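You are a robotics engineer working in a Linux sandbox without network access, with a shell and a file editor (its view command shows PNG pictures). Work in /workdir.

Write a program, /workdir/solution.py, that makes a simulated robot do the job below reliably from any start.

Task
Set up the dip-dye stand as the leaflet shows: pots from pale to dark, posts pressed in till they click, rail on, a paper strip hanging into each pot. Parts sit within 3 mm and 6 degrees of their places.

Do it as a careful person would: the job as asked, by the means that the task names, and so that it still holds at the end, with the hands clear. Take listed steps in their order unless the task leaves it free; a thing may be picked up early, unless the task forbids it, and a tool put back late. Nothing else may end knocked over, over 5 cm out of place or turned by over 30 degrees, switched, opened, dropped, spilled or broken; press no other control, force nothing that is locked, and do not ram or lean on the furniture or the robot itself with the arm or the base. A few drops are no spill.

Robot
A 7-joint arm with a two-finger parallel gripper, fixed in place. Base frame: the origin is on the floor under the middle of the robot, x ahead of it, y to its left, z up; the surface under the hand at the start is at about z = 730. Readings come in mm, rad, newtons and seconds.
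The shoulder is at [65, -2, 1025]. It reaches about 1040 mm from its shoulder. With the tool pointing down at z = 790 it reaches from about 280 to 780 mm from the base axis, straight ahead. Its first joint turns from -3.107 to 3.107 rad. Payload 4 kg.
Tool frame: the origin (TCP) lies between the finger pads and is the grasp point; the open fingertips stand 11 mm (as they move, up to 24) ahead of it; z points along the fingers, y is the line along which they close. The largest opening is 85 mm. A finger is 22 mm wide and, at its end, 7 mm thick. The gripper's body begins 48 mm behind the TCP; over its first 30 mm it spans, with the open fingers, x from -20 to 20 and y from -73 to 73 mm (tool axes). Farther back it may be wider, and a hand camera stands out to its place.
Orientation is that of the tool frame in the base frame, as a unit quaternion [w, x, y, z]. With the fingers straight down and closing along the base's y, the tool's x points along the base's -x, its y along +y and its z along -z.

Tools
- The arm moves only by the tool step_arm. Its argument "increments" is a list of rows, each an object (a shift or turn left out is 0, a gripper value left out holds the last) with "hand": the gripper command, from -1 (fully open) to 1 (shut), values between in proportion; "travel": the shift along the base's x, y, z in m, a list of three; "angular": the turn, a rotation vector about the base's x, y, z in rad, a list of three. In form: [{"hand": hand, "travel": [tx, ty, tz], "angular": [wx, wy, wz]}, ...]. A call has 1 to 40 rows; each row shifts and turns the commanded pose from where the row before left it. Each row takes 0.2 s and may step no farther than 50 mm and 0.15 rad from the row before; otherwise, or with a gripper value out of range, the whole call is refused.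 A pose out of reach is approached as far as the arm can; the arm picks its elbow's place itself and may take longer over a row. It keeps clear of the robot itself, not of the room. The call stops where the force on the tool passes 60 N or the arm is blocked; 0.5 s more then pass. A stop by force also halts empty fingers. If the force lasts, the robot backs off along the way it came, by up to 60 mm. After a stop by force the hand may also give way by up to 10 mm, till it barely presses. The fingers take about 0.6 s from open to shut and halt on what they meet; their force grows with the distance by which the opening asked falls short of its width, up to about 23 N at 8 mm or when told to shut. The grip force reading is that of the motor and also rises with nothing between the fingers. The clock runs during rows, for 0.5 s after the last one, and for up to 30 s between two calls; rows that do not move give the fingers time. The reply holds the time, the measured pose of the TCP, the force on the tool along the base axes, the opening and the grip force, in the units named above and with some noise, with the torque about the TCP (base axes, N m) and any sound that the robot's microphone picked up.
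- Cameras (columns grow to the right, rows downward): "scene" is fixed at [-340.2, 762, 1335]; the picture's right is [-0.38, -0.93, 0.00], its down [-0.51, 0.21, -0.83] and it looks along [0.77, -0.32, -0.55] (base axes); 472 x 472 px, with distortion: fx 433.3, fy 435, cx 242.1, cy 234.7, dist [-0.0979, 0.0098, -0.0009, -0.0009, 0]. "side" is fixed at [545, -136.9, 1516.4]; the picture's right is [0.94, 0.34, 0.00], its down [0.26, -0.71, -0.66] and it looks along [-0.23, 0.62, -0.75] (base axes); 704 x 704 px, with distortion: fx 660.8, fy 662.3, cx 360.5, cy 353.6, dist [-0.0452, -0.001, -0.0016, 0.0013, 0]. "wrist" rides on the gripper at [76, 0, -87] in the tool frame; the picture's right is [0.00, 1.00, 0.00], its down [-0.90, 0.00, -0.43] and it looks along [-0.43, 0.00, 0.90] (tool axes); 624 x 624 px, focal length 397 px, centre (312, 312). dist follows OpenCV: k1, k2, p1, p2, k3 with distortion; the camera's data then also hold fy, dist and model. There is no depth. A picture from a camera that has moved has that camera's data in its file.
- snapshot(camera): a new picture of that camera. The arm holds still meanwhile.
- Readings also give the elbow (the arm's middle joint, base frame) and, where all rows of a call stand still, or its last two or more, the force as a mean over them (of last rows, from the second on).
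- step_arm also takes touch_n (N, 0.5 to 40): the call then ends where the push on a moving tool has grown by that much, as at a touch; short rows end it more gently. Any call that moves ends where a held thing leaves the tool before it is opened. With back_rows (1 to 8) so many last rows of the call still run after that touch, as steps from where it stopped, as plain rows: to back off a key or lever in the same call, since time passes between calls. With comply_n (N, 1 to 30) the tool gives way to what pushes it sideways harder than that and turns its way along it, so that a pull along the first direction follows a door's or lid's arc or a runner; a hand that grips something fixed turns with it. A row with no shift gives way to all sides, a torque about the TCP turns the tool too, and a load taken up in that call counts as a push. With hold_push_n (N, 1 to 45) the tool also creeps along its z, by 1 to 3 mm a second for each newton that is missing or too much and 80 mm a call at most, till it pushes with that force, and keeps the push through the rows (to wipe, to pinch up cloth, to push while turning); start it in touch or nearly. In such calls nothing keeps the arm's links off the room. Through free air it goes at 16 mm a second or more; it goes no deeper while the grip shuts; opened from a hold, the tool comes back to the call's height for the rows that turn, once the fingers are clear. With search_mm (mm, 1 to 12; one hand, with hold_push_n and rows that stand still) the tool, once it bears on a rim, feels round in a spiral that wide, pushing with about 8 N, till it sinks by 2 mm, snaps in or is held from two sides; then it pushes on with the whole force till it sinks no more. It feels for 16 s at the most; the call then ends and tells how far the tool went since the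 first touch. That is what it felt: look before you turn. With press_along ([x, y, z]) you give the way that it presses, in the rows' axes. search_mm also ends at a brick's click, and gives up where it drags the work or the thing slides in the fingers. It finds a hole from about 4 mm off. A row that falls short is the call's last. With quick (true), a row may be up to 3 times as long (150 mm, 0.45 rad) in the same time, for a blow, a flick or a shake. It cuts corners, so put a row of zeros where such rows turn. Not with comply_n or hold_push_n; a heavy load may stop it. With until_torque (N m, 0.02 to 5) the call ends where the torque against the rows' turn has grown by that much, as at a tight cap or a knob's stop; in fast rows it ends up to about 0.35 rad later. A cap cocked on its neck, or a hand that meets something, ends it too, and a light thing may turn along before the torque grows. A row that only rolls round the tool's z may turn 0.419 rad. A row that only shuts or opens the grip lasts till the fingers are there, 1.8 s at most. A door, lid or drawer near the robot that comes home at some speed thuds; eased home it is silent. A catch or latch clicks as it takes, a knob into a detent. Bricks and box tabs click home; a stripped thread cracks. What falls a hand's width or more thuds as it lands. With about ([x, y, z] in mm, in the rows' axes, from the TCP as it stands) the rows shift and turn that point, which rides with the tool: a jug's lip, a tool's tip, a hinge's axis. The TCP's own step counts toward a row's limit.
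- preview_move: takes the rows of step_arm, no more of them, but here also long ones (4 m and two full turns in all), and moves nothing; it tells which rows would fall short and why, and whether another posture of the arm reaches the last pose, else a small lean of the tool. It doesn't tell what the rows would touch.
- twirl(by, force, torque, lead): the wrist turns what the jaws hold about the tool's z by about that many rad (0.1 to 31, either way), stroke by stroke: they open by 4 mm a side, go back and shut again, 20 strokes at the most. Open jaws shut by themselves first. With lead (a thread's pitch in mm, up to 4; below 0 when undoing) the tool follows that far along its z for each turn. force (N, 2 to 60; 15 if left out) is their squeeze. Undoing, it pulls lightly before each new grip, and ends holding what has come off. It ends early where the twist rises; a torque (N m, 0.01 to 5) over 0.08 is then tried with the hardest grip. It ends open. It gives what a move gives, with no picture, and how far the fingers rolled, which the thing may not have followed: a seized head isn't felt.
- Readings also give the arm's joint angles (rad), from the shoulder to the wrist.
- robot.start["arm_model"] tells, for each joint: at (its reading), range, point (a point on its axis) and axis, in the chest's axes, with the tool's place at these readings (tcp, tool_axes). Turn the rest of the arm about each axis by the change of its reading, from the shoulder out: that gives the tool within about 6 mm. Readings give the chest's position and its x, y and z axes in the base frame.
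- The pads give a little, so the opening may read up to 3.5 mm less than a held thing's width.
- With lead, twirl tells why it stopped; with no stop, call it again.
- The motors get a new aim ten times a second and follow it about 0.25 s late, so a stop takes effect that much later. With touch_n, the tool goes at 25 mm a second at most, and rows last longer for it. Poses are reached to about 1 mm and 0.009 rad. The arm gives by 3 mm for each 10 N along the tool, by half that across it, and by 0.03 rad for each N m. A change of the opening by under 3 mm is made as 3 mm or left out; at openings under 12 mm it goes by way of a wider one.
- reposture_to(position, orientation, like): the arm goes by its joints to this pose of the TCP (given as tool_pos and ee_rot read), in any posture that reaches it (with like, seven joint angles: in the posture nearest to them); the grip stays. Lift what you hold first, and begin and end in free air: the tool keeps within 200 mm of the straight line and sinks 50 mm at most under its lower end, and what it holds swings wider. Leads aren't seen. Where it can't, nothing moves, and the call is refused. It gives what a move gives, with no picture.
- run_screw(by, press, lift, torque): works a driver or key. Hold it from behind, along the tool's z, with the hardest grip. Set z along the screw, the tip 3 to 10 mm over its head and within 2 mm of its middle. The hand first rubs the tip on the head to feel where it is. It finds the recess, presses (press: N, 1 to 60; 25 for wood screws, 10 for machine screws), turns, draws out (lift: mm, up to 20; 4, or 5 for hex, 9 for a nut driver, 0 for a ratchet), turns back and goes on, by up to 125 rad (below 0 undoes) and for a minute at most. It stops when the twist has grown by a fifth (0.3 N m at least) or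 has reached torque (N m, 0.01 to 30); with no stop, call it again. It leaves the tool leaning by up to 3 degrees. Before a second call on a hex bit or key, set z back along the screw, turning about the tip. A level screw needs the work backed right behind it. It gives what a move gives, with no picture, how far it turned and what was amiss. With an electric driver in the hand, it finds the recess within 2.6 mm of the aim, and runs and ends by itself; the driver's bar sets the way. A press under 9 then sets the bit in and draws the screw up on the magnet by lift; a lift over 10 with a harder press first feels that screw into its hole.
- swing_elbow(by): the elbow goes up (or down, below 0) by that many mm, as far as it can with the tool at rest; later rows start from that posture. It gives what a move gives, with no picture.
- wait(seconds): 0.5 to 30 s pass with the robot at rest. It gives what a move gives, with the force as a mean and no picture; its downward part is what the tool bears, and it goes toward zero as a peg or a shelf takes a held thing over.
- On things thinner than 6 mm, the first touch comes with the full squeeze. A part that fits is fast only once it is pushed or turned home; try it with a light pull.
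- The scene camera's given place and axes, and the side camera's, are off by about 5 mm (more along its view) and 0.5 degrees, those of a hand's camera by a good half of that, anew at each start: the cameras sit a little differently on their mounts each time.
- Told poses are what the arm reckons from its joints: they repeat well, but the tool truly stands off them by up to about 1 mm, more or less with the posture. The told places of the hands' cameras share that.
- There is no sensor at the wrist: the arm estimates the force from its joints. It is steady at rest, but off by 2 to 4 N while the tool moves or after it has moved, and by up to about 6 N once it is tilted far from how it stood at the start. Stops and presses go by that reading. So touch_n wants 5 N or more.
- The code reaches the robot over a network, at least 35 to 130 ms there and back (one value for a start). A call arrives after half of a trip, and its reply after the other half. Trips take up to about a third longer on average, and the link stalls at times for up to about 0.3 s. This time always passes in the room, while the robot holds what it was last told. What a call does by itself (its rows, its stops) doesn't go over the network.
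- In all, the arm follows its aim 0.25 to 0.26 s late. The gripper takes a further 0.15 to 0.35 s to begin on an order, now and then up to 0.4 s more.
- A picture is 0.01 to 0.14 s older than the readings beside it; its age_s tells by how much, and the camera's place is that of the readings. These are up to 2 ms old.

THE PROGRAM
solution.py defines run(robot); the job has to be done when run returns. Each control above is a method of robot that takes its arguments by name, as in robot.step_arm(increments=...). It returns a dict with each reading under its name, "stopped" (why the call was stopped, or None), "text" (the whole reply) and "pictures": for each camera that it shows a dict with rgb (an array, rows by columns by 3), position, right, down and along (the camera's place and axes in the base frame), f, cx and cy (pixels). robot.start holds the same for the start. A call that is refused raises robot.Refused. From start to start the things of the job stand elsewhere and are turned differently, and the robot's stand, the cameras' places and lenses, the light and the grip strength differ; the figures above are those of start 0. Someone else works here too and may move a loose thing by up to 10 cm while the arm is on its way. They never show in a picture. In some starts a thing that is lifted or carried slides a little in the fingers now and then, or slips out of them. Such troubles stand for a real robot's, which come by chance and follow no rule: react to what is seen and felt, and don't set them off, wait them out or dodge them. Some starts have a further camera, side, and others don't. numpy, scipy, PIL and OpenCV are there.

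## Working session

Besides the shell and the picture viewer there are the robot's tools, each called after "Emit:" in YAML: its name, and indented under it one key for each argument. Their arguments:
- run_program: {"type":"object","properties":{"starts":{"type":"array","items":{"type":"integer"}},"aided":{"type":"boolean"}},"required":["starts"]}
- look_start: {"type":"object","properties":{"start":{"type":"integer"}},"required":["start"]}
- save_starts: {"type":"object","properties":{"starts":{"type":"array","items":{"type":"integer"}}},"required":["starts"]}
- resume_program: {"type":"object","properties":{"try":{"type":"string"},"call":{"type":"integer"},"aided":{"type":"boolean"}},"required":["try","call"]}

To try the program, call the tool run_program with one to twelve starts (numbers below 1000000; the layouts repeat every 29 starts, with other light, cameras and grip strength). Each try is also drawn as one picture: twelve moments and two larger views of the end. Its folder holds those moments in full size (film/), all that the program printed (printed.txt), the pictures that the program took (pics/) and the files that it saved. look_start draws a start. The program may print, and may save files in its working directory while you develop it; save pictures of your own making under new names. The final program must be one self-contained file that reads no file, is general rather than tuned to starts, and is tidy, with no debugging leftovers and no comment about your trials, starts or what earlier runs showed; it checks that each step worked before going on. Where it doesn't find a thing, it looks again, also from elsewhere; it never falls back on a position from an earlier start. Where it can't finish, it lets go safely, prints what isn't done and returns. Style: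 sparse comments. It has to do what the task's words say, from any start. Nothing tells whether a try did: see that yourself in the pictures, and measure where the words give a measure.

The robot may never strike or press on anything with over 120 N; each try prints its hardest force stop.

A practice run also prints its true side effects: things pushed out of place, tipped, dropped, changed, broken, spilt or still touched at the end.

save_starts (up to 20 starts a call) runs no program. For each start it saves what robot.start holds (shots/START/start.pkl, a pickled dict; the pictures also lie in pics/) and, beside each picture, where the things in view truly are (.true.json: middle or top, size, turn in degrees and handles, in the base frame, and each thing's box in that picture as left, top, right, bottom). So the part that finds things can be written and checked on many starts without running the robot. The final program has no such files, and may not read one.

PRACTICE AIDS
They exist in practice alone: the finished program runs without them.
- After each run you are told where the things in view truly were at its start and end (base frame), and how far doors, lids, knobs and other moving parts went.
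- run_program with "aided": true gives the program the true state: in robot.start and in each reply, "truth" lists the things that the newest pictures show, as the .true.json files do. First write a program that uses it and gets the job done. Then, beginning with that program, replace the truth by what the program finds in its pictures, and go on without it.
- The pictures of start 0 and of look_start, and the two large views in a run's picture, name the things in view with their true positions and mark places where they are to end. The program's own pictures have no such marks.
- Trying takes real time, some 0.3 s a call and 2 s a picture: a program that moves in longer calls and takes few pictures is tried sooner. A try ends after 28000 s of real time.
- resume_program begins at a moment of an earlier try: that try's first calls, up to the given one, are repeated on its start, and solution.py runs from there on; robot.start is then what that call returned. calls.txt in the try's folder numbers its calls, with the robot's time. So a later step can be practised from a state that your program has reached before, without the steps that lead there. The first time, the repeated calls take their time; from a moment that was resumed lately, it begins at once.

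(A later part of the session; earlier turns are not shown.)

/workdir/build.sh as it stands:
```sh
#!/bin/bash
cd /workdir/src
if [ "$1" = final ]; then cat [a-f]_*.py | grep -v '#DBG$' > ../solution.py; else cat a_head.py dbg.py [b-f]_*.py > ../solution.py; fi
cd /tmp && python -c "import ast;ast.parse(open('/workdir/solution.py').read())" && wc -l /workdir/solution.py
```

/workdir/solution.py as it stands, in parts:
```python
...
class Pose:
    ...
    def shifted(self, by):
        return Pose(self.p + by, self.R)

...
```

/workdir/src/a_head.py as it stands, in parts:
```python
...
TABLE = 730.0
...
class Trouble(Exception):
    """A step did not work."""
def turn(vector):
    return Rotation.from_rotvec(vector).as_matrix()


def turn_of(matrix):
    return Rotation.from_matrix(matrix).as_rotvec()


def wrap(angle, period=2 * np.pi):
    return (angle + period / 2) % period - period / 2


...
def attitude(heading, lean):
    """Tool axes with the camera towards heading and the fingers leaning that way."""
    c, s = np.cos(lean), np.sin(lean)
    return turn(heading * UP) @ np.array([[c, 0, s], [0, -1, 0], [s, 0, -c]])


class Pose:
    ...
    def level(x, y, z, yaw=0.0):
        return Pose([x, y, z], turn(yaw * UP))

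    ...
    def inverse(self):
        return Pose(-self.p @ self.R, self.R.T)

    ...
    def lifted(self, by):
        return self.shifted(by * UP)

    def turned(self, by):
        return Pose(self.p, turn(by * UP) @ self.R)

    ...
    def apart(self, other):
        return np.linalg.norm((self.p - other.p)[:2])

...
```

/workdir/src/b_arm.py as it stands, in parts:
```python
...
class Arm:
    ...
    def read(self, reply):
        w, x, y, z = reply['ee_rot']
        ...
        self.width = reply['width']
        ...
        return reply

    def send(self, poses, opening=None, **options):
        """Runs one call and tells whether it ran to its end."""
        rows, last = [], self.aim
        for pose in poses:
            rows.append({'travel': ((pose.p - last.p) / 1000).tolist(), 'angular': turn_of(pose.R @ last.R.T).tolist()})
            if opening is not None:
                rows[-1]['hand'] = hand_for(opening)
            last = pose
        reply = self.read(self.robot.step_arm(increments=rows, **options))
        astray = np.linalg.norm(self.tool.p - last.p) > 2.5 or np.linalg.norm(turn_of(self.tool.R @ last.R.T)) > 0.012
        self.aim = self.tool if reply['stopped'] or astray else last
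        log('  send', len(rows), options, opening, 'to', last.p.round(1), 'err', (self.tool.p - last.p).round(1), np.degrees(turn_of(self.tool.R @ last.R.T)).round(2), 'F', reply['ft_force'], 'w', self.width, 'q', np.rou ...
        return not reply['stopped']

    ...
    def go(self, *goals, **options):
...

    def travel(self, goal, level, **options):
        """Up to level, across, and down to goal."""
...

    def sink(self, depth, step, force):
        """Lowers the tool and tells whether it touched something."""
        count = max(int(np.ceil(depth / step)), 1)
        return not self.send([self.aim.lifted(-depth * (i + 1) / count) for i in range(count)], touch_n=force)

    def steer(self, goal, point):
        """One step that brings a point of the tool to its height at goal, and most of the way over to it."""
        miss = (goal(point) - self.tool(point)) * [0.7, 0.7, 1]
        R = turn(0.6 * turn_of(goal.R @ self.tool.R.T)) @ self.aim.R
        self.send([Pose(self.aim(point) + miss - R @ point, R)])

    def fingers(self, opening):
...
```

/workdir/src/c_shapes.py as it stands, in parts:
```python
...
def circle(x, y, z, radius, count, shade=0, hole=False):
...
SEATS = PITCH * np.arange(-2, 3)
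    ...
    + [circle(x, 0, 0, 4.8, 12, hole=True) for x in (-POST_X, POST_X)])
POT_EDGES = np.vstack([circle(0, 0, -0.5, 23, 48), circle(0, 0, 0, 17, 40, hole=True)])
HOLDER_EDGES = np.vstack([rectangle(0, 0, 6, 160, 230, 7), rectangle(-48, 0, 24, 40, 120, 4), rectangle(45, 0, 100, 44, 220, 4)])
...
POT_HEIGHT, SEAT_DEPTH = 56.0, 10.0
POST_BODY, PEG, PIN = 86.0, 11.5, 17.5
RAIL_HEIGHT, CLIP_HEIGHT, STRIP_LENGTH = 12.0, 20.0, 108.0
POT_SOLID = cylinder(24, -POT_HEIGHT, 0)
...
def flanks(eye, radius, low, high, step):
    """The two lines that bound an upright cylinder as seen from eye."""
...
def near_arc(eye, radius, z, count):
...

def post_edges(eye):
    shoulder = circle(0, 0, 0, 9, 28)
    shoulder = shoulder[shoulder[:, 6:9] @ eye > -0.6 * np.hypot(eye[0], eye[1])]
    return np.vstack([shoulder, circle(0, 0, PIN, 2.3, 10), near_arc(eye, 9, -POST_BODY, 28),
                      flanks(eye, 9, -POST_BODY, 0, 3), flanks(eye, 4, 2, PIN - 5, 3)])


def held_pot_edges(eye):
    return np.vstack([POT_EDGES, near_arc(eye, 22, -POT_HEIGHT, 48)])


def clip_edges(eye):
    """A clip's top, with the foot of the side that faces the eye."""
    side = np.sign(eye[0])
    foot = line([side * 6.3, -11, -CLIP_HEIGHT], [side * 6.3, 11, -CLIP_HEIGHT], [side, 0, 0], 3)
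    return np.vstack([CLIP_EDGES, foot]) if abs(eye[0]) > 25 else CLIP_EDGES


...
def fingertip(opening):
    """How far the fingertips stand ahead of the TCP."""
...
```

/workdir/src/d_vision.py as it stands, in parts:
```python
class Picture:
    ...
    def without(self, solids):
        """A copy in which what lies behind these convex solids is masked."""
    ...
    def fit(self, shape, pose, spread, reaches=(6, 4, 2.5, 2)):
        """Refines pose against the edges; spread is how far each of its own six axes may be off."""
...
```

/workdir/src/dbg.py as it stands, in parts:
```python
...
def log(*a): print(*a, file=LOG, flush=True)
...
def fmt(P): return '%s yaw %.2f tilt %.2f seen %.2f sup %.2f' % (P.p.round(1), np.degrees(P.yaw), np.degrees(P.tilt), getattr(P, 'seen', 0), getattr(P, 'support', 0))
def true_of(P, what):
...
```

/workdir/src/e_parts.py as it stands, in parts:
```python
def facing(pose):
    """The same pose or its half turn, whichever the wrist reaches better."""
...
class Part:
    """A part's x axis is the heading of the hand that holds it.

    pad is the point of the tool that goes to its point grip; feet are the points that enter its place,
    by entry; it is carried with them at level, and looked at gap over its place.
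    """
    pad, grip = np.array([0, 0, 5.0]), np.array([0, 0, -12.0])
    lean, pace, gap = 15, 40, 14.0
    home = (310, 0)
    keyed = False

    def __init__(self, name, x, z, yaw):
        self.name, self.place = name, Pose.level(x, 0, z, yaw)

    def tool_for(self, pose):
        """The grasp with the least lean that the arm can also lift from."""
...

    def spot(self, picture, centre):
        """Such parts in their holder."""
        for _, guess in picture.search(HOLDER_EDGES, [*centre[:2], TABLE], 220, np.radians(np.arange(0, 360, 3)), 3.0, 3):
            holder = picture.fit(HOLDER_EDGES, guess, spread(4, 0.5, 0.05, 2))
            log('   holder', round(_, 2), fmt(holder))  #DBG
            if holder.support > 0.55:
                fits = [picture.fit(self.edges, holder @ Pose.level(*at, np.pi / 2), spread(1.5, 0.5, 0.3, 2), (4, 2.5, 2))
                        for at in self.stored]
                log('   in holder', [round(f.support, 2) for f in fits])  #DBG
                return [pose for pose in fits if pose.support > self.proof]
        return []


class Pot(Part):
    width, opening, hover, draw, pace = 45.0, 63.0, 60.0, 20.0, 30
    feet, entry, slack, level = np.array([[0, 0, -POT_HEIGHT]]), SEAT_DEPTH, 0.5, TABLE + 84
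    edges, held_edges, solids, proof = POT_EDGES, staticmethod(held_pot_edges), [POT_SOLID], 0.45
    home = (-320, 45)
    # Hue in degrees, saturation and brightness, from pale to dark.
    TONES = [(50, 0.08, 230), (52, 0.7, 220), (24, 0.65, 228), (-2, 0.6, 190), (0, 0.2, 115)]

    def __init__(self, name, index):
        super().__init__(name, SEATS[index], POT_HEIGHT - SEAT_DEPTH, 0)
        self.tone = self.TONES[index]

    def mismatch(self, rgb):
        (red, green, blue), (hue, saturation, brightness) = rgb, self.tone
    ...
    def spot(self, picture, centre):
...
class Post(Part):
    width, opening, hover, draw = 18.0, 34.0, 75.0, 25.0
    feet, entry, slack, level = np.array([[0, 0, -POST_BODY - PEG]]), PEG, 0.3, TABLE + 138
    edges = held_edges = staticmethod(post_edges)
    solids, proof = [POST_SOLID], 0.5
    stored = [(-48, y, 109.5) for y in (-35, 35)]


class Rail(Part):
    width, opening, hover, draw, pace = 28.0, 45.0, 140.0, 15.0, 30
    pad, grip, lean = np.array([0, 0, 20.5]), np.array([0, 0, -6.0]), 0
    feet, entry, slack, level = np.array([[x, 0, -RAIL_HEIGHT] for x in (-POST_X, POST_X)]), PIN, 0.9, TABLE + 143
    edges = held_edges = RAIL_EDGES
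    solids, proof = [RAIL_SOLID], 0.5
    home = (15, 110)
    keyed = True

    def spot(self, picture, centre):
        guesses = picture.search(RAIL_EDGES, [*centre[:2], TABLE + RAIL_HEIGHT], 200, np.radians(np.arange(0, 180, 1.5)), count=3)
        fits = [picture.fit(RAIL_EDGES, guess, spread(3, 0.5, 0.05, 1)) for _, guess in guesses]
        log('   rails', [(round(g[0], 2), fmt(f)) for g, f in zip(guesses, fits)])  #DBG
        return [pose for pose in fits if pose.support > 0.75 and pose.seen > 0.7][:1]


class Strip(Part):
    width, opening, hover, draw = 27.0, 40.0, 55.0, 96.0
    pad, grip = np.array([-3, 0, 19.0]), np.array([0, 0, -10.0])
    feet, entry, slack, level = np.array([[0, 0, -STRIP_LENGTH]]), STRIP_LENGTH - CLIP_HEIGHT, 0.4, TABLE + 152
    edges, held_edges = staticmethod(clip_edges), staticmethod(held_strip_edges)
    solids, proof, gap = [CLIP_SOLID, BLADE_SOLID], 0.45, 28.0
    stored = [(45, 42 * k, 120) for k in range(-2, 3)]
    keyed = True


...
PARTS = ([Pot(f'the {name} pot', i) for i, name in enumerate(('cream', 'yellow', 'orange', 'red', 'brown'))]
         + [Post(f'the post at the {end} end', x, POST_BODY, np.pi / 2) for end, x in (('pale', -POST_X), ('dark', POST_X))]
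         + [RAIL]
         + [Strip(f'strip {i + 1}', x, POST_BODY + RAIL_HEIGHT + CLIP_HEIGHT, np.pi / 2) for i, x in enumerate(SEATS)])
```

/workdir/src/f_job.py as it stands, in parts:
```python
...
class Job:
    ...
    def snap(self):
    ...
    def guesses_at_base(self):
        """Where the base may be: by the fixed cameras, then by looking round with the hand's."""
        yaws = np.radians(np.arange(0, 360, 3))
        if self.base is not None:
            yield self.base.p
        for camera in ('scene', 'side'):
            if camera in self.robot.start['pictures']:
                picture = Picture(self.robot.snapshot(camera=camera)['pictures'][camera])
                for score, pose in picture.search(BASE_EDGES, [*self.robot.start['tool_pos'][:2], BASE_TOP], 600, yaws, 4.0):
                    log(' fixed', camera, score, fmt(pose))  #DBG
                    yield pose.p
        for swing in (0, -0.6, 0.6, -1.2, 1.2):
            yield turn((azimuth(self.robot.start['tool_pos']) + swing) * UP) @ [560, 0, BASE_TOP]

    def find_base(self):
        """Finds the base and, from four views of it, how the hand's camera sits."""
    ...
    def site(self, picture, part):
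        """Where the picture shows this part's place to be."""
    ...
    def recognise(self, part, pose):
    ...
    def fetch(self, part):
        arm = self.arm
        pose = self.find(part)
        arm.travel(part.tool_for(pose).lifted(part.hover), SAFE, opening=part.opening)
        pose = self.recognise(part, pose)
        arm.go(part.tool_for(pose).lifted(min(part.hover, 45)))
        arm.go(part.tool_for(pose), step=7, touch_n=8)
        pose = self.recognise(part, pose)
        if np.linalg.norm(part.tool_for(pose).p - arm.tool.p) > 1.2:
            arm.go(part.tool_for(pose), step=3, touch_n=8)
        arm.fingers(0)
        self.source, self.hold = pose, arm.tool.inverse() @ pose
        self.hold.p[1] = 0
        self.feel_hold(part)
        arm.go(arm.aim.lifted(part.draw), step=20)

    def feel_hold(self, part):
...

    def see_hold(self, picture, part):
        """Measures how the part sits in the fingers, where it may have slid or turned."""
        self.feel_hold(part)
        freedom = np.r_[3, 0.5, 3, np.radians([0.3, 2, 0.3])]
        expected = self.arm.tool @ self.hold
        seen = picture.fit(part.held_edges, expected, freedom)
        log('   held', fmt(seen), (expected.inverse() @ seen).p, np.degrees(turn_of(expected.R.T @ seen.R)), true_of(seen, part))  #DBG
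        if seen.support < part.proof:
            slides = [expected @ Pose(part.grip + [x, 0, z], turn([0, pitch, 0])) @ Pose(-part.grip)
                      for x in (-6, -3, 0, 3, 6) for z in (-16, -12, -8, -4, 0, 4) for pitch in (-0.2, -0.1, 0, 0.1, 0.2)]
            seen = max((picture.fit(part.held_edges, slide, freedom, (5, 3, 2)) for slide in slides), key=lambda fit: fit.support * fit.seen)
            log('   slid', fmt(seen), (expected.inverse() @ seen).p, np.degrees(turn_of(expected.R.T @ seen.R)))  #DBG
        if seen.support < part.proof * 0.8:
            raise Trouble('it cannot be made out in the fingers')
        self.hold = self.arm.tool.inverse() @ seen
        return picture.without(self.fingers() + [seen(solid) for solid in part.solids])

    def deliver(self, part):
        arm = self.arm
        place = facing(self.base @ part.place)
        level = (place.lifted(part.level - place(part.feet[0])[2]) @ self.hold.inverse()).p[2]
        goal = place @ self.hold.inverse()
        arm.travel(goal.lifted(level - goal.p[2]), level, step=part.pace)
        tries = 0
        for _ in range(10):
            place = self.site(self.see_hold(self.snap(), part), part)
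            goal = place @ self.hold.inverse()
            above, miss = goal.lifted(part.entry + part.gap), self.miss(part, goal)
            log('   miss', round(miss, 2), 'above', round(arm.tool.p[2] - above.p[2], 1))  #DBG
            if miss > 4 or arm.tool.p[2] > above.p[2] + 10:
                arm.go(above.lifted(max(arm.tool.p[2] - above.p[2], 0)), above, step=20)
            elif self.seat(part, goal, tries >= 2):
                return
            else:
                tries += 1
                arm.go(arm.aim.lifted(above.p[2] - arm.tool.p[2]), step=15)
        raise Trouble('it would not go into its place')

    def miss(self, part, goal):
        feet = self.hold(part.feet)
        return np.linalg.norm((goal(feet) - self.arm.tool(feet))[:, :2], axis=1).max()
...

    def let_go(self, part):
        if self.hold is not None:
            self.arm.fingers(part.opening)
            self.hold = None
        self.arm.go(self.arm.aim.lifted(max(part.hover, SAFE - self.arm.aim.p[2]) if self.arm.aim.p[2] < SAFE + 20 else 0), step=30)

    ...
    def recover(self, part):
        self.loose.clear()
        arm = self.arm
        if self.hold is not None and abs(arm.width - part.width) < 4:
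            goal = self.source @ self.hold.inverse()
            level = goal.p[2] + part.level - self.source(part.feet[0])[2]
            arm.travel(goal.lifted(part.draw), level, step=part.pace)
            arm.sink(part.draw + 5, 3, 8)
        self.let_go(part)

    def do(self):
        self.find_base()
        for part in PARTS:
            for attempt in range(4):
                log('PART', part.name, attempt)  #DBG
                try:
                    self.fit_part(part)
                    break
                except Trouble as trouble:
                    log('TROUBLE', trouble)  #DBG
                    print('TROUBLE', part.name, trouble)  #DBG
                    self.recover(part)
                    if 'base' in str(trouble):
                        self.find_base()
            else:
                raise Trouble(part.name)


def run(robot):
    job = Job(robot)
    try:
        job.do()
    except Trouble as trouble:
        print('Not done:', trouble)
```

View /workdir/pics/a.png

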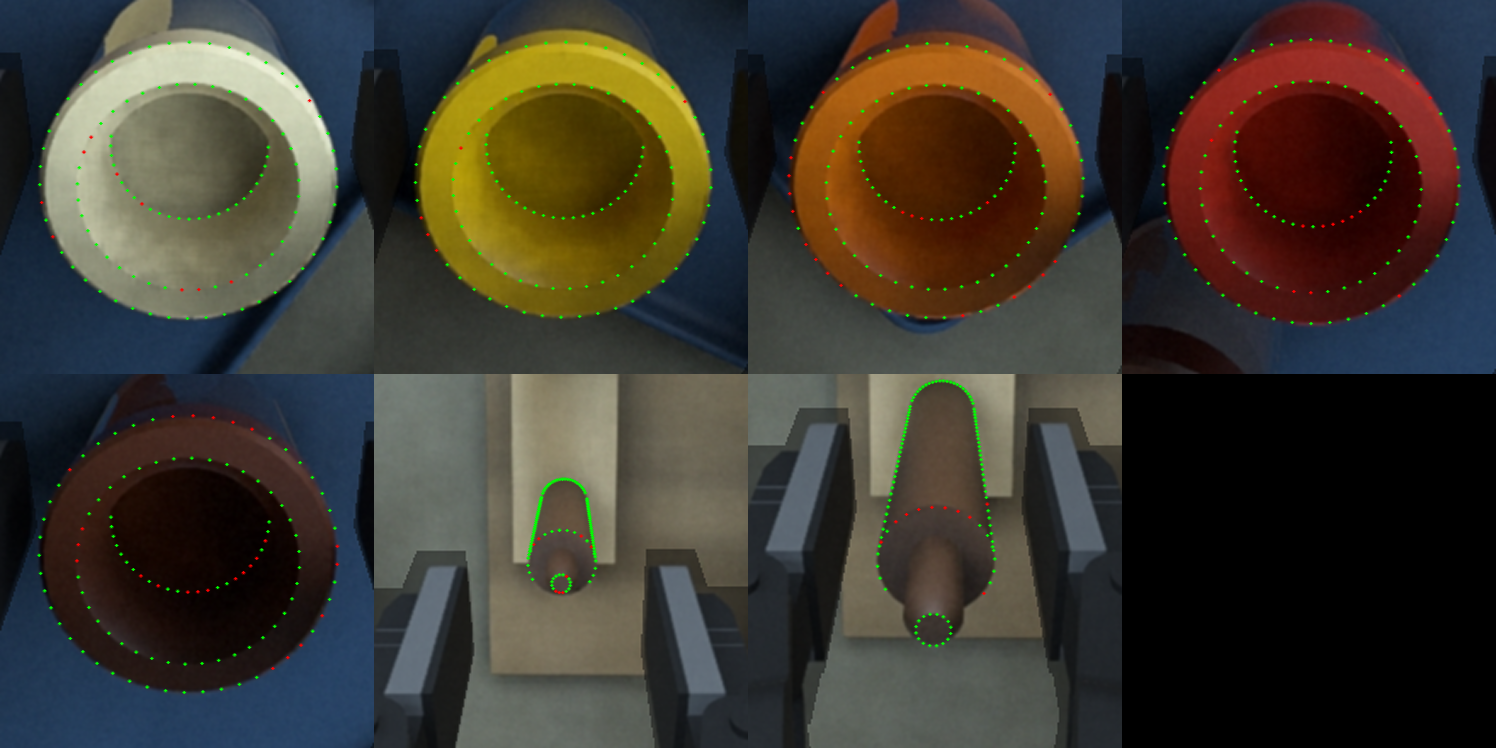

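```bash
cd /workdir; python - <<'E'
s=open('src/c_shapes.py').read()
s=s.replace("POT_EDGES = np.vstack([circle(0, 0, -0.5, 23, 48), circle(0, 0, 0, 17, 40, hole=True)])","POT_EDGES = np.vstack([circle(0, 0, -1.3, 22.9, 48), circle(0, 0, 0, 16.9, 48, hole=True)])")
s=s.replace("POST_BODY, PEG, PIN = 86.0, 11.5, 17.5","POST_BODY, PEG, PIN = 86.0, 12.0, 18.0")
i=s.index('def post_edges'); j=s.index('def clip_edges')
s=s[:i]+'''def post_edges(eye):
    shoulder = circle(0, 0, 0, 9, 28)
    shoulder = shoulder[shoulder[:, 6:9] @ eye > -0.6 * np.hypot(eye[0], eye[1])]
    return np.vstack([shoulder, circle(0, 0, PIN, 2.2, 12), near_arc(eye, 9, 0.7 - POST_BODY, 56),
                      flanks(eye, 9, -POST_BODY, -30, 4), flanks(eye, 4, 2, PIN - 5, 3)])


def held_pot_edges(eye):
    """A pot's rim, with what shows of the dye's edge inside it."""
    dye = circle(0, 0, -15.6, 13.8, 48, hole=True)
    at_rim = dye[:, :2] + (eye[:2] - dye[:, :2]) * 15.6 / (eye[2] + 15.6)
    return np.vstack([POT_EDGES, dye[np.linalg.norm(at_rim, axis=1) < 14.5]])


'''+s[j:]
open('src/c_shapes.py','w').write(s)

s=open('src/e_parts.py').read()
s=s.replace("lean, pace, gap = 15, 40, 14.0","lean, pace, gap, back = 15, 40, 14.0, 0.0")
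s=s.replace("by entry; it is carried with them at level, and looked at gap over its place.","by entry; it is carried with them at level, and looked at gap over its place and back from it.")
s=s.replace("holder @ Pose.level(*at, np.pi / 2)","holder @ Pose.level(*at, np.pi / 2)")
s=s.replace("stored = [(-48, y, 109.5) for y in (-35, 35)]","stored = [(-48, y, 109) for y in (-35, 35)]")
s=s.replace("width, opening, hover, draw = 18.0, 34.0, 75.0, 25.0","width, opening, hover, draw, back = 18.0, 34.0, 75.0, 25.0, 16.0")
s=s.replace("PEG, 0.3, TABLE + 138","PEG, 0.45, TABLE + 138")
s=s.replace("SEAT_DEPTH, 0.5, TABLE + 84","SEAT_DEPTH, 0.7, TABLE + 84")
s=s.replace("STRIP_LENGTH - CLIP_HEIGHT, 0.4, TABLE + 152","STRIP_LENGTH - CLIP_HEIGHT, 0.6, TABLE + 152")
s=s.replace("28.0, 45.0, 140.0, 15.0, 30","28.0, 45.0, 60.0, 15.0, 30")
s=s.replace("[POT_SOLID], 0.45","[POT_SOLID], 0.6")
i=s.index("    # Hue in"); j=s.index("    def spot(self, picture, centre):\n        found = []")
s=s[:i]+'''    # Hue in degrees, chroma and brightness, from pale to dark.
    TONES = [(55, 20, 225), (52, 150, 215), (25, 145, 220), (-1, 112, 178), (0, 30, 100)]

    def __init__(self, name, index):
        super().__init__(name, SEATS[index], POT_HEIGHT - SEAT_DEPTH, 0)
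        self.tone = self.TONES[index]

    def mismatch(self, rgb):
        (red, green, blue), (hue, chroma, brightness) = rgb, self.tone
        off_hue = wrap(np.arctan2(np.sqrt(3) * (green - blue), 2 * red - green - blue) - np.radians(hue))
        return ((off_hue * min(chroma, np.ptp(rgb)) / 14) ** 2 + ((np.sqrt(np.ptp(rgb)) - np.sqrt(chroma)) / 1.5) ** 2
                + (np.log(max(rgb) / brightness) / 0.2) ** 2)

'''+s[j:]
open('src/e_parts.py','w').write(s)

s=open('src/b_arm.py').read()
i=s.index('    def sink'); j=s.index('    def steer')
s=s[:i]+'''    def sink(self, depth, force, gently=10.0):
        """Lowers the tool, the first stretch in short rows, and tells whether it touched something."""
        depths = [*np.arange(1.6, min(gently, depth), 1.6), *np.arange(gently + 2, depth, 4.0), depth]
        return not self.send([self.aim.lifted(-d) for d in depths], touch_n=force)

'''+s[j:]
open('src/b_arm.py','w').write(s)

s=open('src/f_job.py').read()
s=s.replace('''        pose = self.recognise(part, pose)
        arm.go(part.tool_for(pose).lifted(min(part.hover, 45)))
        arm.go(part.tool_for(pose), step=7, touch_n=8)
''','''        for _ in range(3):
            before, pose = pose, self.recognise(part, pose)
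            if pose.apart(before) < 1.5:
                break
        arm.go(part.tool_for(pose), step=7, touch_n=8)
''')
i=s.index('    def see_hold'); j=s.index('    def let_go')
s=s[:i]+'''    def see_hold(self, picture, part):
        """Measures how the part sits in the fingers, where it may have slid or turned."""
        self.feel_hold(part)
        freedom = np.r_[3, 0.5, 3, np.radians([0.5, 2, 0.3])]
        expected = self.arm.tool @ self.hold
        seen = picture.fit(part.held_edges, expected, freedom)
        log('   held', fmt(seen), (expected.inverse() @ seen).p, np.degrees(turn_of(expected.R.T @ seen.R)), true_of(seen, part))  #DBG
        if seen.support < 0.75:
            slides = [expected @ Pose(part.grip + [x, 0, z], turn([0, pitch, 0])) @ Pose(-part.grip)
                      for x in (-4, 0, 4) for z in (-15, -10, -5, 0, 5) for pitch in np.radians([-9, -6, -3, 0, 3, 6, 9])]
            best = max((picture.fit(part.held_edges, slide, freedom, (5, 3, 2)) for slide in slides), key=lambda fit: fit.support * fit.seen)
            log('   slid', fmt(best), (expected.inverse() @ best).p, np.degrees(turn_of(expected.R.T @ best.R)))  #DBG
            seen = best if best.support > seen.support + 0.08 else seen
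        if seen.support < 0.4:
            raise Trouble('it cannot be made out in the fingers')
        self.hold = self.arm.tool.inverse() @ seen
        return picture.without(self.fingers() + [seen(solid) for solid in part.solids])

    def deliver(self, part):
        arm = self.arm

        def lookout(place):
            return place @ Pose([-part.back, 0, part.entry + part.gap]) @ self.hold.inverse()

        place = facing(self.base @ part.place)
        spare = part.level - place(part.feet[0])[2] - part.entry - part.gap
        arm.travel(lookout(place).lifted(spare), lookout(place).p[2] + spare, step=part.pace)
        tries = 0
        for _ in range(9):
            place = self.site(self.see_hold(self.snap(), part), part)
            over = lookout(place)
            log('   miss', round(self.miss(part, over), 2), 'above', round(arm.tool.p[2] - over.p[2], 1))  #DBG
            if self.miss(part, over) > 4 or arm.tool.p[2] > over.p[2] + 10:
                arm.go(over.lifted(max(arm.tool.p[2] - over.p[2], 0)), over, step=25)
            elif self.seat(part, place @ self.hold.inverse()):
                return
            else:
                arm.go(arm.aim.lifted(over.p[2] - arm.tool.p[2]), over, step=15)
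        raise Trouble('it would not go into its place')

    def miss(self, part, goal):
        feet = self.hold(part.feet)
        return np.linalg.norm((goal(feet) - self.arm.tool(feet))[:, :2], axis=1).max()

    def seat(self, part, goal):
        """Lowers the part into its place and tells whether it went all the way."""
        arm = self.arm
        arm.go(goal.lifted(part.entry + 7), step=15)
        log('   steer', round(self.miss(part, goal), 2))  #DBG
        for gap in (4, 3, 2.5, 2):
            arm.steer(goal.lifted(part.entry + gap), self.hold(part.feet.mean(0)))
            log('   steer', round(self.miss(part, goal), 2))  #DBG
            if self.miss(part, goal) < part.slack:
                break
        arm.sink(arm.tool.p[2] - goal.p[2] + 6, 7, 10 if part.entry > 20 else 30)
        self.feel_hold(part)
        log('   short', round(arm.tool.p[2] - goal.p[2], 1), 'miss', round(self.miss(part, goal), 2))  #DBG
        return arm.tool.p[2] - goal.p[2] < 4

    def click(self, part):
        """Presses the post home, with the grip or else with the shut fingertips on its pin."""
        arm = self.arm
        if 'snap' not in arm.heard:
            arm.sink(10, 20)
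        for force in (30, 40):
            if 'snap' in arm.heard:
                return
            self.let_go(part)
            place = self.site(self.snap().without(self.fingers()), part)
            R = attitude(place.yaw, 0)
            over = Pose(place([0, 0, PIN + 8]) - R @ [0, 3, fingertip(0)], R)
            arm.go(over.lifted(25), opening=0)
            arm.go(over)
            arm.sink(26, force, 26)
        if 'snap' not in arm.heard:
            raise Trouble('it did not click')

'''+s[j:]
s=s.replace("arm.sink(part.draw + 5, 3, 8)","arm.sink(part.draw + 5, 8)")
s=s.replace('''        self.find_base()
        for part in PARTS:
''','''        self.find_base()
        for part in PARTS:
            if part in self.placed: continue  #DBG
''')
s=s.replace('''    job = Job(robot)
''','''    job = Job(robot)
    if SKIP: job.placed = PARTS[:SKIP]; job.base = Pose.level(*SKIP_BASE)  #DBG
''')
s=s.replace("if camera in self.robot.start['pictures']:","if camera in self.robot.start['pictures']:")
open('src/f_job.py','w').write(s)
s=open('src/dbg.py').read()
s+="SKIP, SKIP_BASE = 5, (246, 508, 756, -0.86)\n"
open('src/dbg.py','w').write(s)
E
./build.sh; grep -n "snapshot" runs/008_start2/calls.txt | sed -n 32,36p; head -3 runs/008_start2/calls.txt | cut -c1-200
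```

```text
909 /workdir/solution.py
111:111 151.4 s snapshot
113:113 153.0 s snapshot
124:124 164.9 s snapshot
126:126 169.4 s snapshot
128:128 172.3 s snapshot
1 0.1 s snapshot
2 6.0 s step_arm
3 6.0 s snapshot
```

Emit:
resume_program:
  try: "008_start2"
  call: 124
  aided: true

```text
start 2: the program ran to its end; ended at 255 s after 52 calls; force stops 0; side effects: dip post1 is still touched; picture: runs/009_start2/film.png
truly, at the start (base frame, mm): dip stand base middle [246.0, 508.0, 743.0], turned -49.0 degrees; cream dye pot middle [116.0, 750.0, 762.0], turned -49.0 degrees; yellow dye pot middle [-49.0, 725.0, 762.0], turned -49.0 degrees; orange dye pot middle [11.0, 658.0, 762.0], turned -49.0 degrees; red dye pot middle [57.0, 818.0, 762.0], turned -49.0 degrees; brown dye pot middle [34.0, 738.0, 762.0], turned -49.0 degrees; slotted rail middle [355.0, 565.0, 736.0], turned -51.0 degrees; paper strip middle [456.0, 204.0, 796.0], turned -56.0 degrees; paper strip middle [491.0, 228.0, 796.0], turned -56.0 degrees; paper strip middle [526.0, 252.0, 796.0], turned -56.0 degrees; paper strip middle [560.0, 276.0, 796.0], turned -56.0 degrees; paper strip middle [595.0, 299.0, 796.0], turned -56.0 degrees; rail post middle [444.0, 309.0, 799.0], turned -56.0 degrees; rail post middle [502.0, 348.0, 799.0], turned -56.0 degrees; strip holder middle [500.0, 289.0, 780.0], turned -56.0 degrees
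truly, at the end (base frame, mm): dip stand base middle [246.0, 508.0, 743.0], turned -49.0 degrees; cream dye pot middle [173.0, 593.0, 774.0], turned 6.0 degrees; yellow dye pot middle [209.0, 551.0, 774.0], turned 14.0 degrees; orange dye pot middle [245.0, 508.0, 774.0], turned -12.0 degrees; red dye pot middle [282.0, 466.0, 774.0], turned -8.0 degrees; brown dye pot middle [318.0, 424.0, 774.0], turned -10.0 degrees; slotted rail middle [355.0, 565.0, 736.0], turned -51.0 degrees; paper strip middle [456.0, 204.0, 796.0], turned -56.0 degrees; paper strip middle [491.0, 228.0, 796.0], turned -56.0 degrees; paper strip middle [526.0, 252.0, 796.0], turned -56.0 degrees; paper strip middle [560.0, 275.0, 796.0], turned -56.0 degrees; paper strip middle [595.0, 299.0, 796.0], turned -56.0 degrees; rail post middle [140.0, 631.0, 802.0], turned -47.0 degrees; rail post middle [500.0, 344.0, 813.0], turned -61.0 degrees; strip holder middle [500.0, 289.0, 780.0], turned -56.0 degrees; dip stand leaflet middle [448.0, 725.0, 863.0], turned -54.0 degrees
TROUBLE the post at the pale end the arm was stopped on its way
TROUBLE the post at the pale end the arm was stopped on its way
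Not done: the arm was stopped on its way
```

```bash
cd /workdir; sed -n '/PART the post at the pale end 0/,$p' runs/009_start2/log.txt | cut -c1-300 | sed 's/ q \[.*\] t / t /' | sed -n 12,100p
```

```text
  send 1 {'touch_n': 8} None to [443.1 308.1 830.8] err [ 0.1 -1.2 -0. ] [ 0.03 -0.03  0.14] F [-0.2, -1.0, 2.0] w 34.6 t 193.2 
  fingers 0 w 18.0 22.3 F [-0.4, -1.0, 2.2] [443.2 307.  830.8] 
  send 2 {} None to [443.1 308.1 855.8] err [-0.2 -1.1  0.3] [ 0.03 -0.03  0.14] F [-0.2, -1.1, -2.4] w 18.0 t 195.5 
  send 19 {} None to [126.4 618.7 958.8] err [ 0.  -0.6 -0.2] [0.22 0.02 0.26] F [0.9, -0.9, -1.4] w 18.0 t 199.9 
  PIC 8 deliver
   NEWPLACE rail post [127.0, 620.0, 928.0] -49.0 1 was [502.0, 348.0, 799.0]
   held [127.4 619.4 966.4] yaw 41.10 tilt 0.53 seen 1.00 sup 0.78 [-0.28  0.34  0.61] [ 0.29 -0.11  0.  ] TRUE rail [127.0, 620.0, 928.0] yaw -49.0 tilt 1
   base [245.6 508.4 756.2] yaw -49.14 tilt 0.00 seen 0.40 sup 0.96 TRUE dip [246.0, 508.0, 743.0] yaw -49.0 tilt 0
   miss 0.4 above 98.2
  send 7 {} None to [126.5 619.1 860.4] err [-0.2 -0.5  0.1] [0.06 0.32 0.32] F [0.1, -1.6, 1.8] w 18.0 t 202.2 
  PIC 9 deliver
   NEWPLACE rail post [127.0, 620.0, 829.0] -49.0 1 was [127.0, 620.0, 928.0]
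   held [127.8 619.9 868.7] yaw 41.18 tilt 0.58 seen 1.00 sup 0.82 [ 0.32 -0.38  0.36] [ 0.02  0.31 -0.  ] TRUE rail [127.0, 620.0, 829.0] yaw -49.0 tilt 1
   base [245.9 508.3 756. ] yaw -49.16 tilt 0.00 seen 0.23 sup 0.99 TRUE dip [246.0, 508.0, 743.0] yaw -49.0 tilt 0
   miss 1.3 above 0.7
  send 2 {} None to [138.6 629.6 852.8] err [-0.4 -1.  -0.1] [0.08 0.02 0.36] F [-1.2, -1.8, 0.5] w 18.0 t 203.4 
   steer 0.99
  send 1 {} None to [138.8 630.4 850. ] err [ 0.1 -0.9 -0.9] [0.13 0.03 0.57] F [-0.3, -1.1, 1.1] w 18.0 t 204.2 
   steer 0.3
  send 14 {'touch_n': 7} None to [138.8 630.4 828.7] err [-0.3 -0.9 14.4] [0.13 0.03 0.57] F [0.1, -0.7, -0.1] w 18.0 t 206.5 stopped in row 9: TOUCH
   short 9.3 miss 0.1
  send 4 {} None to [126.5 619.2 859.8] err [-0.1 -0.4  0.7] [ 0.17 -0.04 -0.15] F [2.2, 1.6, 1.3] w 18.0 t 207.9 
  PIC 10 deliver
   held [128.2 620.1 868.6] yaw 40.69 tilt 0.26 seen 1.00 sup 0.84 [ 0.32 -0.13 -0.03] [-0.36  0.11 -0.  ] TRUE rail [128.0, 620.0, 829.0] yaw -49.0 tilt 0
   base [246.1 508.2 756.1] yaw -49.16 tilt 0.00 seen 0.23 sup 0.98 TRUE dip [246.0, 508.0, 743.0] yaw -49.0 tilt 0
   miss 0.63 above 0.6
  send 2 {} None to [138.4 629.5 852.9] err [0.  0.6 0.5] [-0.2  -0.08 -0.26] F [0.5, -2.4, 0.1] w 18.0 t 209.1 
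   steer 0.35
  send 1 {} None to [138.4 629.  849.5] err [-0.2 -0.   0.6] [-0.12  0.31 -0.35] F [0.4, -1.4, 1.3] w 18.0 t 210.0 
   steer 0.88
  send 1 {} None to [138.6 629.4 848.3] err [-0.2  0.4  0.3] [-0.18  0.38 -0.49] F [-0.2, -2.6, 1.1] w 18.0 t 210.8 
   steer 0.4
  send 13 {'touch_n': 7} None to [138.6 629.4 827.7] err [-0.1 -0.1  6.4] [-0.18  0.38 -0.49] F [0.3, -0.2, 2.3] w 18.0 t 214.1 stopped in row 13: TOUCH
   short 0.2 miss 0.35
  send 7 {'touch_n': 20} None to [138.5 629.3 824.1] err [0.2 1.3 9.1] [ 0.55 -0.54  0.16] F [1.8, -3.4, 16.0] w 18.0 t 216.1 
  fingers 34.0 w 33.5 0.0 F [0.5, -1.1, 0.8] [138.6 631.1 832.8] 
  send 4 {} None to [138.7 630.6 910. ] err [ 0.4 -1.3 -9.9] [-0.45  0.19  0.08] F [0.6, -1.1, 0.6] w 33.5 t 219.2 
  PIC 11 click
   NEWPLACE rail post [140.0, 631.0, 803.0] -47.0 0 was [127.0, 620.0, 829.0]
   base [246.1 508.4 756.2] yaw -49.16 tilt 0.00 seen 0.32 sup 0.85 TRUE dip [246.0, 508.0, 743.0] yaw -49.0 tilt 0
  send 3 {} 0 to [138.2 633.2 917.5] err [-1.1 -0.9  0.8] [ 0.15 -0.07  0.27] F [-0.9, 0.1, -0.6] w 0.0 t 220.6 
  send 1 {} None to [138.2 633.2 892.5] err [-0.8  0.1  0.7] [ 0.19 -0.17  0.27] F [-0.1, -0.3, 0.5] w 0.0 t 221.4 
  send 17 {'touch_n': 30} None to [138.2 633.2 866.5] err [-0.4  1.4 16.5] [ 0.48 -0.31  0.02] F [0.2, -5.8, 22.5] w 0.0 t 225.4 heard: snap
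  send 4 {} None to [137.8 634.6 958. ] err [ -0.4  -0.9 -15.7] [-0.48  0.31  0.25] F [-1.0, -0.8, -0.5] w 0.0 t 226.8 
TROUBLE the arm was stopped on its way
  send 1 {} None to [137.4 633.7 942.3] err [ 0.  -0.2 -0.4] [ 0.    0.   -0.15] F [-1.2, -0.8, -0.2] w 0.0 t 227.6 
PART the post at the pale end 1
  send 14 {} 85 to [ 436.6  265.3 1046.4] err [-0.2 -1.2  0.4] [ 0.11  0.26 -0.13] F [-0.5, 1.5, -0.9] w 85.3 t 231.0 
  PIC 12 look_at
   holder 0.65 [501.  288.6 729.8] yaw -55.53 tilt 0.02 seen 1.00 sup 0.83
   in holder [np.float64(0.17), np.float64(0.98)]
  send 6 {} 34.0 to [501.4 347.2 906.6] err [ 0.3 -0.8 -0.9] [ 0.11  0.25 -0.2 ] F [-0.6, -0.4, 0.2] w 34.6 t 234.2 
  PIC 13 recognise
   recognise [502.2 348.2 838.1] yaw 34.47 tilt 0.09 seen 1.00 sup 0.82 [-0.2  0.3 -0.6] TRUE rail [502.0, 348.0, 799.0] yaw -56.0 tilt 0
  send 15 {'touch_n': 8} None to [501.2 347.4 831. ] err [-0.3 -1.3 -0.9] [ 0.11  0.25 -0.2 ] F [1.0, -0.2, 1.0] w 34.6 t 238.5 
  PIC 14 recognise
   recognise [502.  348.1 838.5] yaw 34.47 tilt 0.02 seen 1.00 sup 0.96 [-0.3 -0.   0.4] TRUE rail [502.0, 348.0, 799.0] yaw -56.0 tilt 0
  send 1 {'touch_n': 8} None to [500.9 347.4 831.3] err [ 0.3 -1.2 -0.7] [ 0.25  0.16 -0.16] F [1.0, -0.2, 1.1] w 34.6 t 239.5 
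  fingers 0 w 18.0 22.5 F [1.1, 0.1, 1.2] [501.5 346.4 830.8] 
  send 2 {} None to [500.9 347.4 856.3] err [ 0.6 -0.6 -0.5] [ 0.26  0.18 -0.3 ] F [0.3, -0.5, -0.6] w 18.0 t 241.7 
  send 20 {} None to [127.  619.6 958.3] err [ 0.2 -0.7 -0.8] [ 0.05  0.11 -0.5 ] F [1.5, -1.5, -0.1] w 18.0 t 246.3 
  PIC 15 deliver
   held [128.6 619.7 965. ] yaw 40.34 tilt 0.62 seen 1.00 sup 0.74 [ 0.21 -0.25 -0.17] [ 0.48 -0.27 -0.  ] TRUE rail [128.0, 620.0, 926.0] yaw -50.0 tilt 1
   slid [128.2 619.4 964. ] yaw 40.34 tilt 0.72 seen 1.00 sup 0.77 [-0.34 -0.21 -1.22] [ 0.43 -0.53 -0.  ]
   base [246.1 508.1 756.2] yaw -49.15 tilt 0.00 seen 0.40 sup 0.89 TRUE dip [246.0, 508.0, 743.0] yaw -49.0 tilt 0
   miss 0.52 above 96.9
  send 7 {} None to [126.7 619.3 860.6] err [-1.8  0.3 33.3] [ 1.06 -0.7  -0.65] F [-1.7, -13.8, 50.3] w 18.0 t 249.7 
TROUBLE the arm was stopped on its way
  send 23 {} None to [500.5 347.4 856. ] err [  1.7  -1.2 -33.4] [-0.97  0.9   0.31] F [1.0, -0.2, 1.7] w 18.0 t 254.9 
```

```bash
cd /workdir; python - <<'E'
s=open('src/b_arm.py').read()
s=s.replace("self.aim = self.tool if reply['stopped'] or astray else last","self.aim = self.tool if reply['stopped'] or (astray and 'touch_n' not in options) else last")
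open('src/b_arm.py','w').write(s)
s=open('src/f_job.py').read()
s=s.replace("arm.go(over.lifted(max(arm.tool.p[2] - over.p[2], 0)), over, step=25)","arm.go(over.lifted(max(arm.tool.p[2] - over.p[2], 0)), over, step=7, touch_n=8)")
s=s.replace("arm.sink(10, 20)","arm.sink(18, 25, 18)")
open('src/f_job.py','w').write(s)
E
cat > /tmp/exp.py <<'E'

def exp_seat(self, part, goal):
    arm = self.arm
    place = goal @ self.hold
    rng = np.random.default_rng(1)
    def foot(): return place.inverse()(arm.tool(self.hold(part.feet[0]))) - part.feet[0]
    offs = [(x, y) for x in (-1.2, -.6, 0, .6, 1.2) for y in (-1.2, -.6, 0, .6, 1.2)] + [(2, 0), (-2, 0), (0, 2), (0, -2), (3, 0), (0, 3)]
    for k, i in enumerate(rng.permutation(len(offs))):
        x, y = offs[i]
        goal = place @ Pose([x, y, 0]) @ self.hold.inverse()
        arm.go(goal.lifted(part.entry + 3), step=15)
        f0 = foot()
        hit = arm.sink(12, 6, 30)
        log('EXP', (x, y), 'before', f0.round(2), 'after', foot().round(2), 'hit', hit)
        arm.go(arm.aim.lifted(goal.p[2] + part.entry + 3 - arm.aim.p[2]), step=15)
        if k % 4 == 3:
            arm.go(place @ Pose([-16, 0, part.entry + 14]) @ self.hold.inverse())
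            place = self.site(self.see_hold(self.snap(), part), part)
    raise SystemExit
Job.seat = exp_seat
_run = run
def run(robot):
    try: _run(robot)
    except SystemExit: pass
E
./build.sh; cat /tmp/exp.py >> solution.py
```

```text
909 /workdir/solution.py
```

Emit:
resume_program:
  try: "008_start2"
  call: 124
  aided: true

```text
start 2: the program ran to its end; ended at 328 s after 128 calls; force stops 0; side effects: dip post0 is still touched; picture: runs/010_start2/film.png
truly, at the start (base frame, mm): dip stand base middle [246.0, 508.0, 743.0], turned -49.0 degrees; cream dye pot middle [116.0, 750.0, 762.0], turned -49.0 degrees; yellow dye pot middle [-49.0, 725.0, 762.0], turned -49.0 degrees; orange dye pot middle [11.0, 658.0, 762.0], turned -49.0 degrees; red dye pot middle [57.0, 818.0, 762.0], turned -49.0 degrees; brown dye pot middle [34.0, 738.0, 762.0], turned -49.0 degrees; slotted rail middle [355.0, 565.0, 736.0], turned -51.0 degrees; paper strip middle [456.0, 204.0, 796.0], turned -56.0 degrees; paper strip middle [491.0, 228.0, 796.0], turned -56.0 degrees; paper strip middle [526.0, 252.0, 796.0], turned -56.0 degrees; paper strip middle [560.0, 276.0, 796.0], turned -56.0 degrees; paper strip middle [595.0, 299.0, 796.0], turned -56.0 degrees; rail post middle [444.0, 309.0, 799.0], turned -56.0 degrees; rail post middle [502.0, 348.0, 799.0], turned -56.0 degrees; strip holder middle [500.0, 289.0, 780.0], turned -56.0 degrees
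truly, at the end (base frame, mm): dip stand base middle [246.0, 508.0, 743.0], turned -49.0 degrees; cream dye pot middle [173.0, 593.0, 774.0], turned 6.0 degrees; yellow dye pot middle [209.0, 551.0, 774.0], turned 14.0 degrees; orange dye pot middle [245.0, 508.0, 774.0], turned -12.0 degrees; red dye pot middle [282.0, 466.0, 774.0], turned -8.0 degrees; brown dye pot middle [318.0, 424.0, 774.0], turned -10.0 degrees; slotted rail middle [355.0, 565.0, 736.0], turned -51.0 degrees; paper strip middle [456.0, 204.0, 796.0], turned -56.0 degrees; paper strip middle [491.0, 228.0, 796.0], turned -56.0 degrees; paper strip middle [526.0, 252.0, 796.0], turned -56.0 degrees; paper strip middle [560.0, 276.0, 796.0], turned -56.0 degrees; paper strip middle [595.0, 299.0, 796.0], turned -56.0 degrees; rail post middle [140.0, 632.0, 817.0], turned -49.0 degrees; dye tray middle [34.0, 738.0, 736.0], turned -49.0 degrees; dip stand leaflet middle [448.0, 725.0, 863.0], turned -54.0 degrees
```

```bash
cd /workdir; grep -E "EXP|held|base \[" runs/010_start2/log.txt | cut -c1-200
```

```text
   held [127.8 619.5 965.4] yaw 41.30 tilt 0.62 seen 1.00 sup 0.82 [ 0.07 -0.45  0.67] [0.56 0.09 0.  ] TRUE rail [128.0, 620.0, 926.0] yaw -49.0 tilt 1
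   base [246.2 508.1 756.2] yaw -49.15 tilt 0.00 seen 0.39 sup 0.97 TRUE dip [246.0, 508.0, 743.0] yaw -49.0 tilt 0
   held [128.6 619.6 867.3] yaw 41.40 tilt 0.45 seen 1.00 sup 0.81 [-0.02 -0.37 -0.39] [ 0.01 -0.17  0.  ] TRUE rail [129.0, 620.0, 828.0] yaw -49.0 tilt 0
   base [246.2 508.1 756.1] yaw -49.16 tilt 0.00 seen 0.23 sup 0.99 TRUE dip [246.0, 508.0, 743.0] yaw -49.0 tilt 0
EXP (-2, 0) before [-1.51 -0.13 13.74] after [-2.4  -0.74  2.83] hit False
EXP (0, -2) before [-0.21 -2.5  14.43] after [-0.   -2.41 10.73] hit True
EXP (-0.6, 0) before [-0.85 -0.26 14.63] after [-1.27  0.12  9.33] hit True
EXP (-1.2, -0.6) before [-0.71 -0.25 14.84] after [-0.48 -0.18  9.24] hit True
   held [128.4 620.4 867.6] yaw 40.80 tilt 0.56 seen 1.00 sup 0.61 [-0.24  0.46 -0.14] [ 0.39 -0.52 -0.  ] TRUE rail [129.0, 621.0, 829.0] yaw -49.0 tilt 1
   base [246.  508.6 756.3] yaw -49.16 tilt 0.00 seen 0.23 sup 0.99 TRUE dip [246.0, 508.0, 743.0] yaw -49.0 tilt 0
EXP (-1.2, 0.6) before [-2.05  0.29 15.15] after [-1.05  0.22  3.05] hit False
EXP (3, 0) before [ 3.53 -0.33 15.45] after [ 2.76 -0.57  3.15] hit False
EXP (0, -0.6) before [-0.4  -1.01 15.25] after [-0.21 -0.64  3.35] hit False
EXP (0.6, 0) before [ 0.65 -0.86 15.45] after [ 0.64 -0.72  3.05] hit False
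   held [128.8 620.6 869. ] yaw 40.71 tilt 0.73 seen 1.00 sup 0.61 [ 0.56 -0.02  0.96] [-0.2   0.51 -0.  ] TRUE rail [127.0, 619.0, 839.0] yaw -49.0 tilt 4
   base [246.  508.  756.2] yaw -49.16 tilt 0.00 seen 0.25 sup 0.98 TRUE dip [246.0, 508.0, 743.0] yaw -49.0 tilt 0
EXP (1.2, 0.6) before [ 1.04  0.22 14.72] after [1.58 0.56 7.01] hit True
EXP (1.2, -0.6) before [ 0.77 -0.99 15.11] after [ 0.4  -1.    6.62] hit True
EXP (0.6, -0.6) before [ 0.73 -0.84 15.52] after [ 0.31 -1.01  6.72] hit True
EXP (0, 3) before [ 0.38  3.21 15.01] after [0.66 3.23 7.01] hit True
   held [128.5 620.8 871.3] yaw 40.62 tilt 0.54 seen 1.00 sup 0.83 [ 1.33 -0.12  2.72] [-0.24  0.38  0.  ] TRUE rail [129.0, 621.0, 833.0] yaw -49.0 tilt 1
   base [246.  508.2 756. ] yaw -49.17 tilt 0.00 seen 0.23 sup 1.00 TRUE dip [246.0, 508.0, 743.0] yaw -49.0 tilt 0
EXP (1.2, -1.2) before [ 1.5  -1.68 15.19] after [ 0.81 -1.66  9.19] hit True
EXP (1.2, 1.2) before [ 1.74  0.89 14.89] after [1.94 1.12 9.99] hit True
EXP (0.6, -1.2) before [-0.24 -0.83 14.89] after [ 0.25 -0.7   8.89] hit True
EXP (-1.2, 0) before [-1.01 -0.21 14.69] after [-1.51 -0.63  2.6 ] hit False
   held [127.4 619.6 868.7] yaw 40.69 tilt 1.03 seen 1.00 sup 0.79 [0.33 0.53 0.97] [ 0.12 -0.87 -0.  ] TRUE rail [128.0, 620.0, 830.0] yaw -49.0 tilt 1
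   base [246.3 508.3 756. ] yaw -49.18 tilt 0.00 seen 0.23 sup 0.99 TRUE dip [246.0, 508.0, 743.0] yaw -49.0 tilt 0
EXP (2, 0) before [ 1.5   0.27 14.73] after [ 1.73  0.35 10.53] hit True
EXP (0, 0) before [ 0.51 -0.52 14.94] after [0.58 0.48 9.04] hit True
EXP (0, -1.2) before [-1.04 -2.11 15.03] after [-0.71 -1.73 10.83] hit True
EXP (-1.2, 1.2) before [-1.17  1.2  14.74] after [-0.33  1.26  9.34] hit True
   held [127.7 619.8 868.4] yaw 40.59 tilt 0.55 seen 1.00 sup 0.80 [0.15 0.   0.72] [-0.07  0.35 -0.  ] TRUE rail [128.0, 619.0, 829.0] yaw -49.0 tilt 0
   base [246.2 508.3 756.2] yaw -49.15 tilt 0.00 seen 0.23 sup 0.99 TRUE dip [246.0, 508.0, 743.0] yaw -49.0 tilt 0
EXP (-0.6, -1.2) before [-0.31 -1.96 14.26] after [-0.44 -2.03 11.36] hit True
EXP (-0.6, 0.6) before [-0.58  0.88 14.96] after [-0.66  1.    9.36] hit True
EXP (-1.2, -1.2) before [-1.75 -0.62 16.06] after [-1.13 -0.36 10.46] hit True
EXP (-0.6, 1.2) before [-1.54 -0.33 14.45] after [-1.17  0.3   3.15] hit False
   held [127.4 619.1 867.4] yaw 40.61 tilt 0.72 seen 1.00 sup 0.87 [-0.64 -0.21 -0.46] [-0.07 -0.77  0.  ] TRUE rail [128.0, 619.0, 828.0] yaw -50.0 tilt 1
   base [246.  508.3 756.1] yaw -49.16 tilt 0.00 seen 0.23 sup 0.99 TRUE dip [246.0, 508.0, 743.0] yaw -49.0 tilt 0
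EXP (0, 1.2) before [-0.98  0.2  14.77] after [-0.12  0.33  9.37] hit True
EXP (0.6, 0.6) before [-0.17 -0.03 15.17] after [-0.24  0.43  9.27] hit True
EXP (1.2, 0) before [ 1.15 -0.09 15.67] after [ 0.78  0.08 10.07] hit True
EXP (0, 0.6) before [ 0.4   0.81 15.27] after [0.97 0.87 9.77] hit True
   held [128.7 619.4 868.3] yaw 40.97 tilt 0.58 seen 1.00 sup 0.83 [ 0.24 -0.54  0.75] [0.01 0.41 0.  ] TRUE rail [129.0, 619.0, 828.0] yaw -49.0 tilt 0
   base [246.1 508.1 756.1] yaw -49.17 tilt 0.00 seen 0.23 sup 1.00 TRUE dip [246.0, 508.0, 743.0] yaw -49.0 tilt 0
EXP (0, 2) before [-0.53  1.72 15.26] after [-0.23  1.65 11.46] hit True
EXP (-0.6, -0.6) before [-0.79 -0.38 15.36] after [-0.72 -0.3   3.46] hit False
EXP (0.6, 1.2) before [-0.4   1.14 14.86] after [ 0.24  1.11 11.06] hit True
```

```bash
cd /workdir; cat > /tmp/exp.py <<'E'

def exp_seat(self, part, goal):
    arm = self.arm
    place = goal @ self.hold
    def foot(): return place.inverse()(arm.tool(self.hold(part.feet[0]))) - part.feet[0]
    offs = [(0.5, .9), (0, -1.6), (-.5, 1.5), (.8, .3), (0, .7), (.5, -1.3), (0, 2.0)]
    k = 0
    for x, y in offs:
      for method in ('wiggle', 'search', 'wiggle2'):
        goal = place @ Pose([x, y, 0]) @ self.hold.inverse()
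        arm.go(goal.lifted(part.entry + 3), step=15)
        hit = arm.sink(12, 6, 30)
        f0 = foot(); t0 = time.time()
        if hit:
            if method == 'search':
                arm.send([arm.aim] * 3, hold_push_n=10, search_mm=2, press_along=[0, 0, -1])
            elif method == 'wiggle':
                a = np.arange(1, 17)
                r = np.minimum(0.4 + a * 0.12, 1.8)
                arm.send([arm.aim.shifted(place.R @ [0.6 * ri * np.sin(ai * np.pi / 3), ri * np.cos(ai * np.pi / 3), -min(ai * 0.7, 2 + ai * 0.15)]) for ai, ri in zip(a, r)] + [arm.aim.lifted(-4.4)], touch_n=25)
            else:
                ys = [0, .8, 1.6, .8, 0, -.8, -1.6, -.8, 0, 1.2, 2.4, 1.2, 0, -1.2, -2.4, -1.2, 0]
                arm.send([arm.aim.shifted(place.R @ [0, yi, -min(1.5 + i * 0.7, 2.5 + i * 0.12)]) for i, yi in enumerate(ys)], touch_n=25)
        log('EXP', method, (x, y), 'touch', f0.round(2), 'after', foot().round(2), 'hit', hit)
        arm.go(arm.aim.lifted(goal.p[2] + part.entry + 3 - arm.aim.p[2]), step=15)
        arm.go(place @ Pose([-16, 0, part.entry + 14]) @ self.hold.inverse())
        place = self.site(self.see_hold(self.snap(), part), part)
    raise SystemExit
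Job.seat = exp_seat
_run = run
def run(robot):
    try: _run(robot)
    except SystemExit: pass
E
./build.sh; cat /tmp/exp.py >> solution.py
```

```text
909 /workdir/solution.py
```

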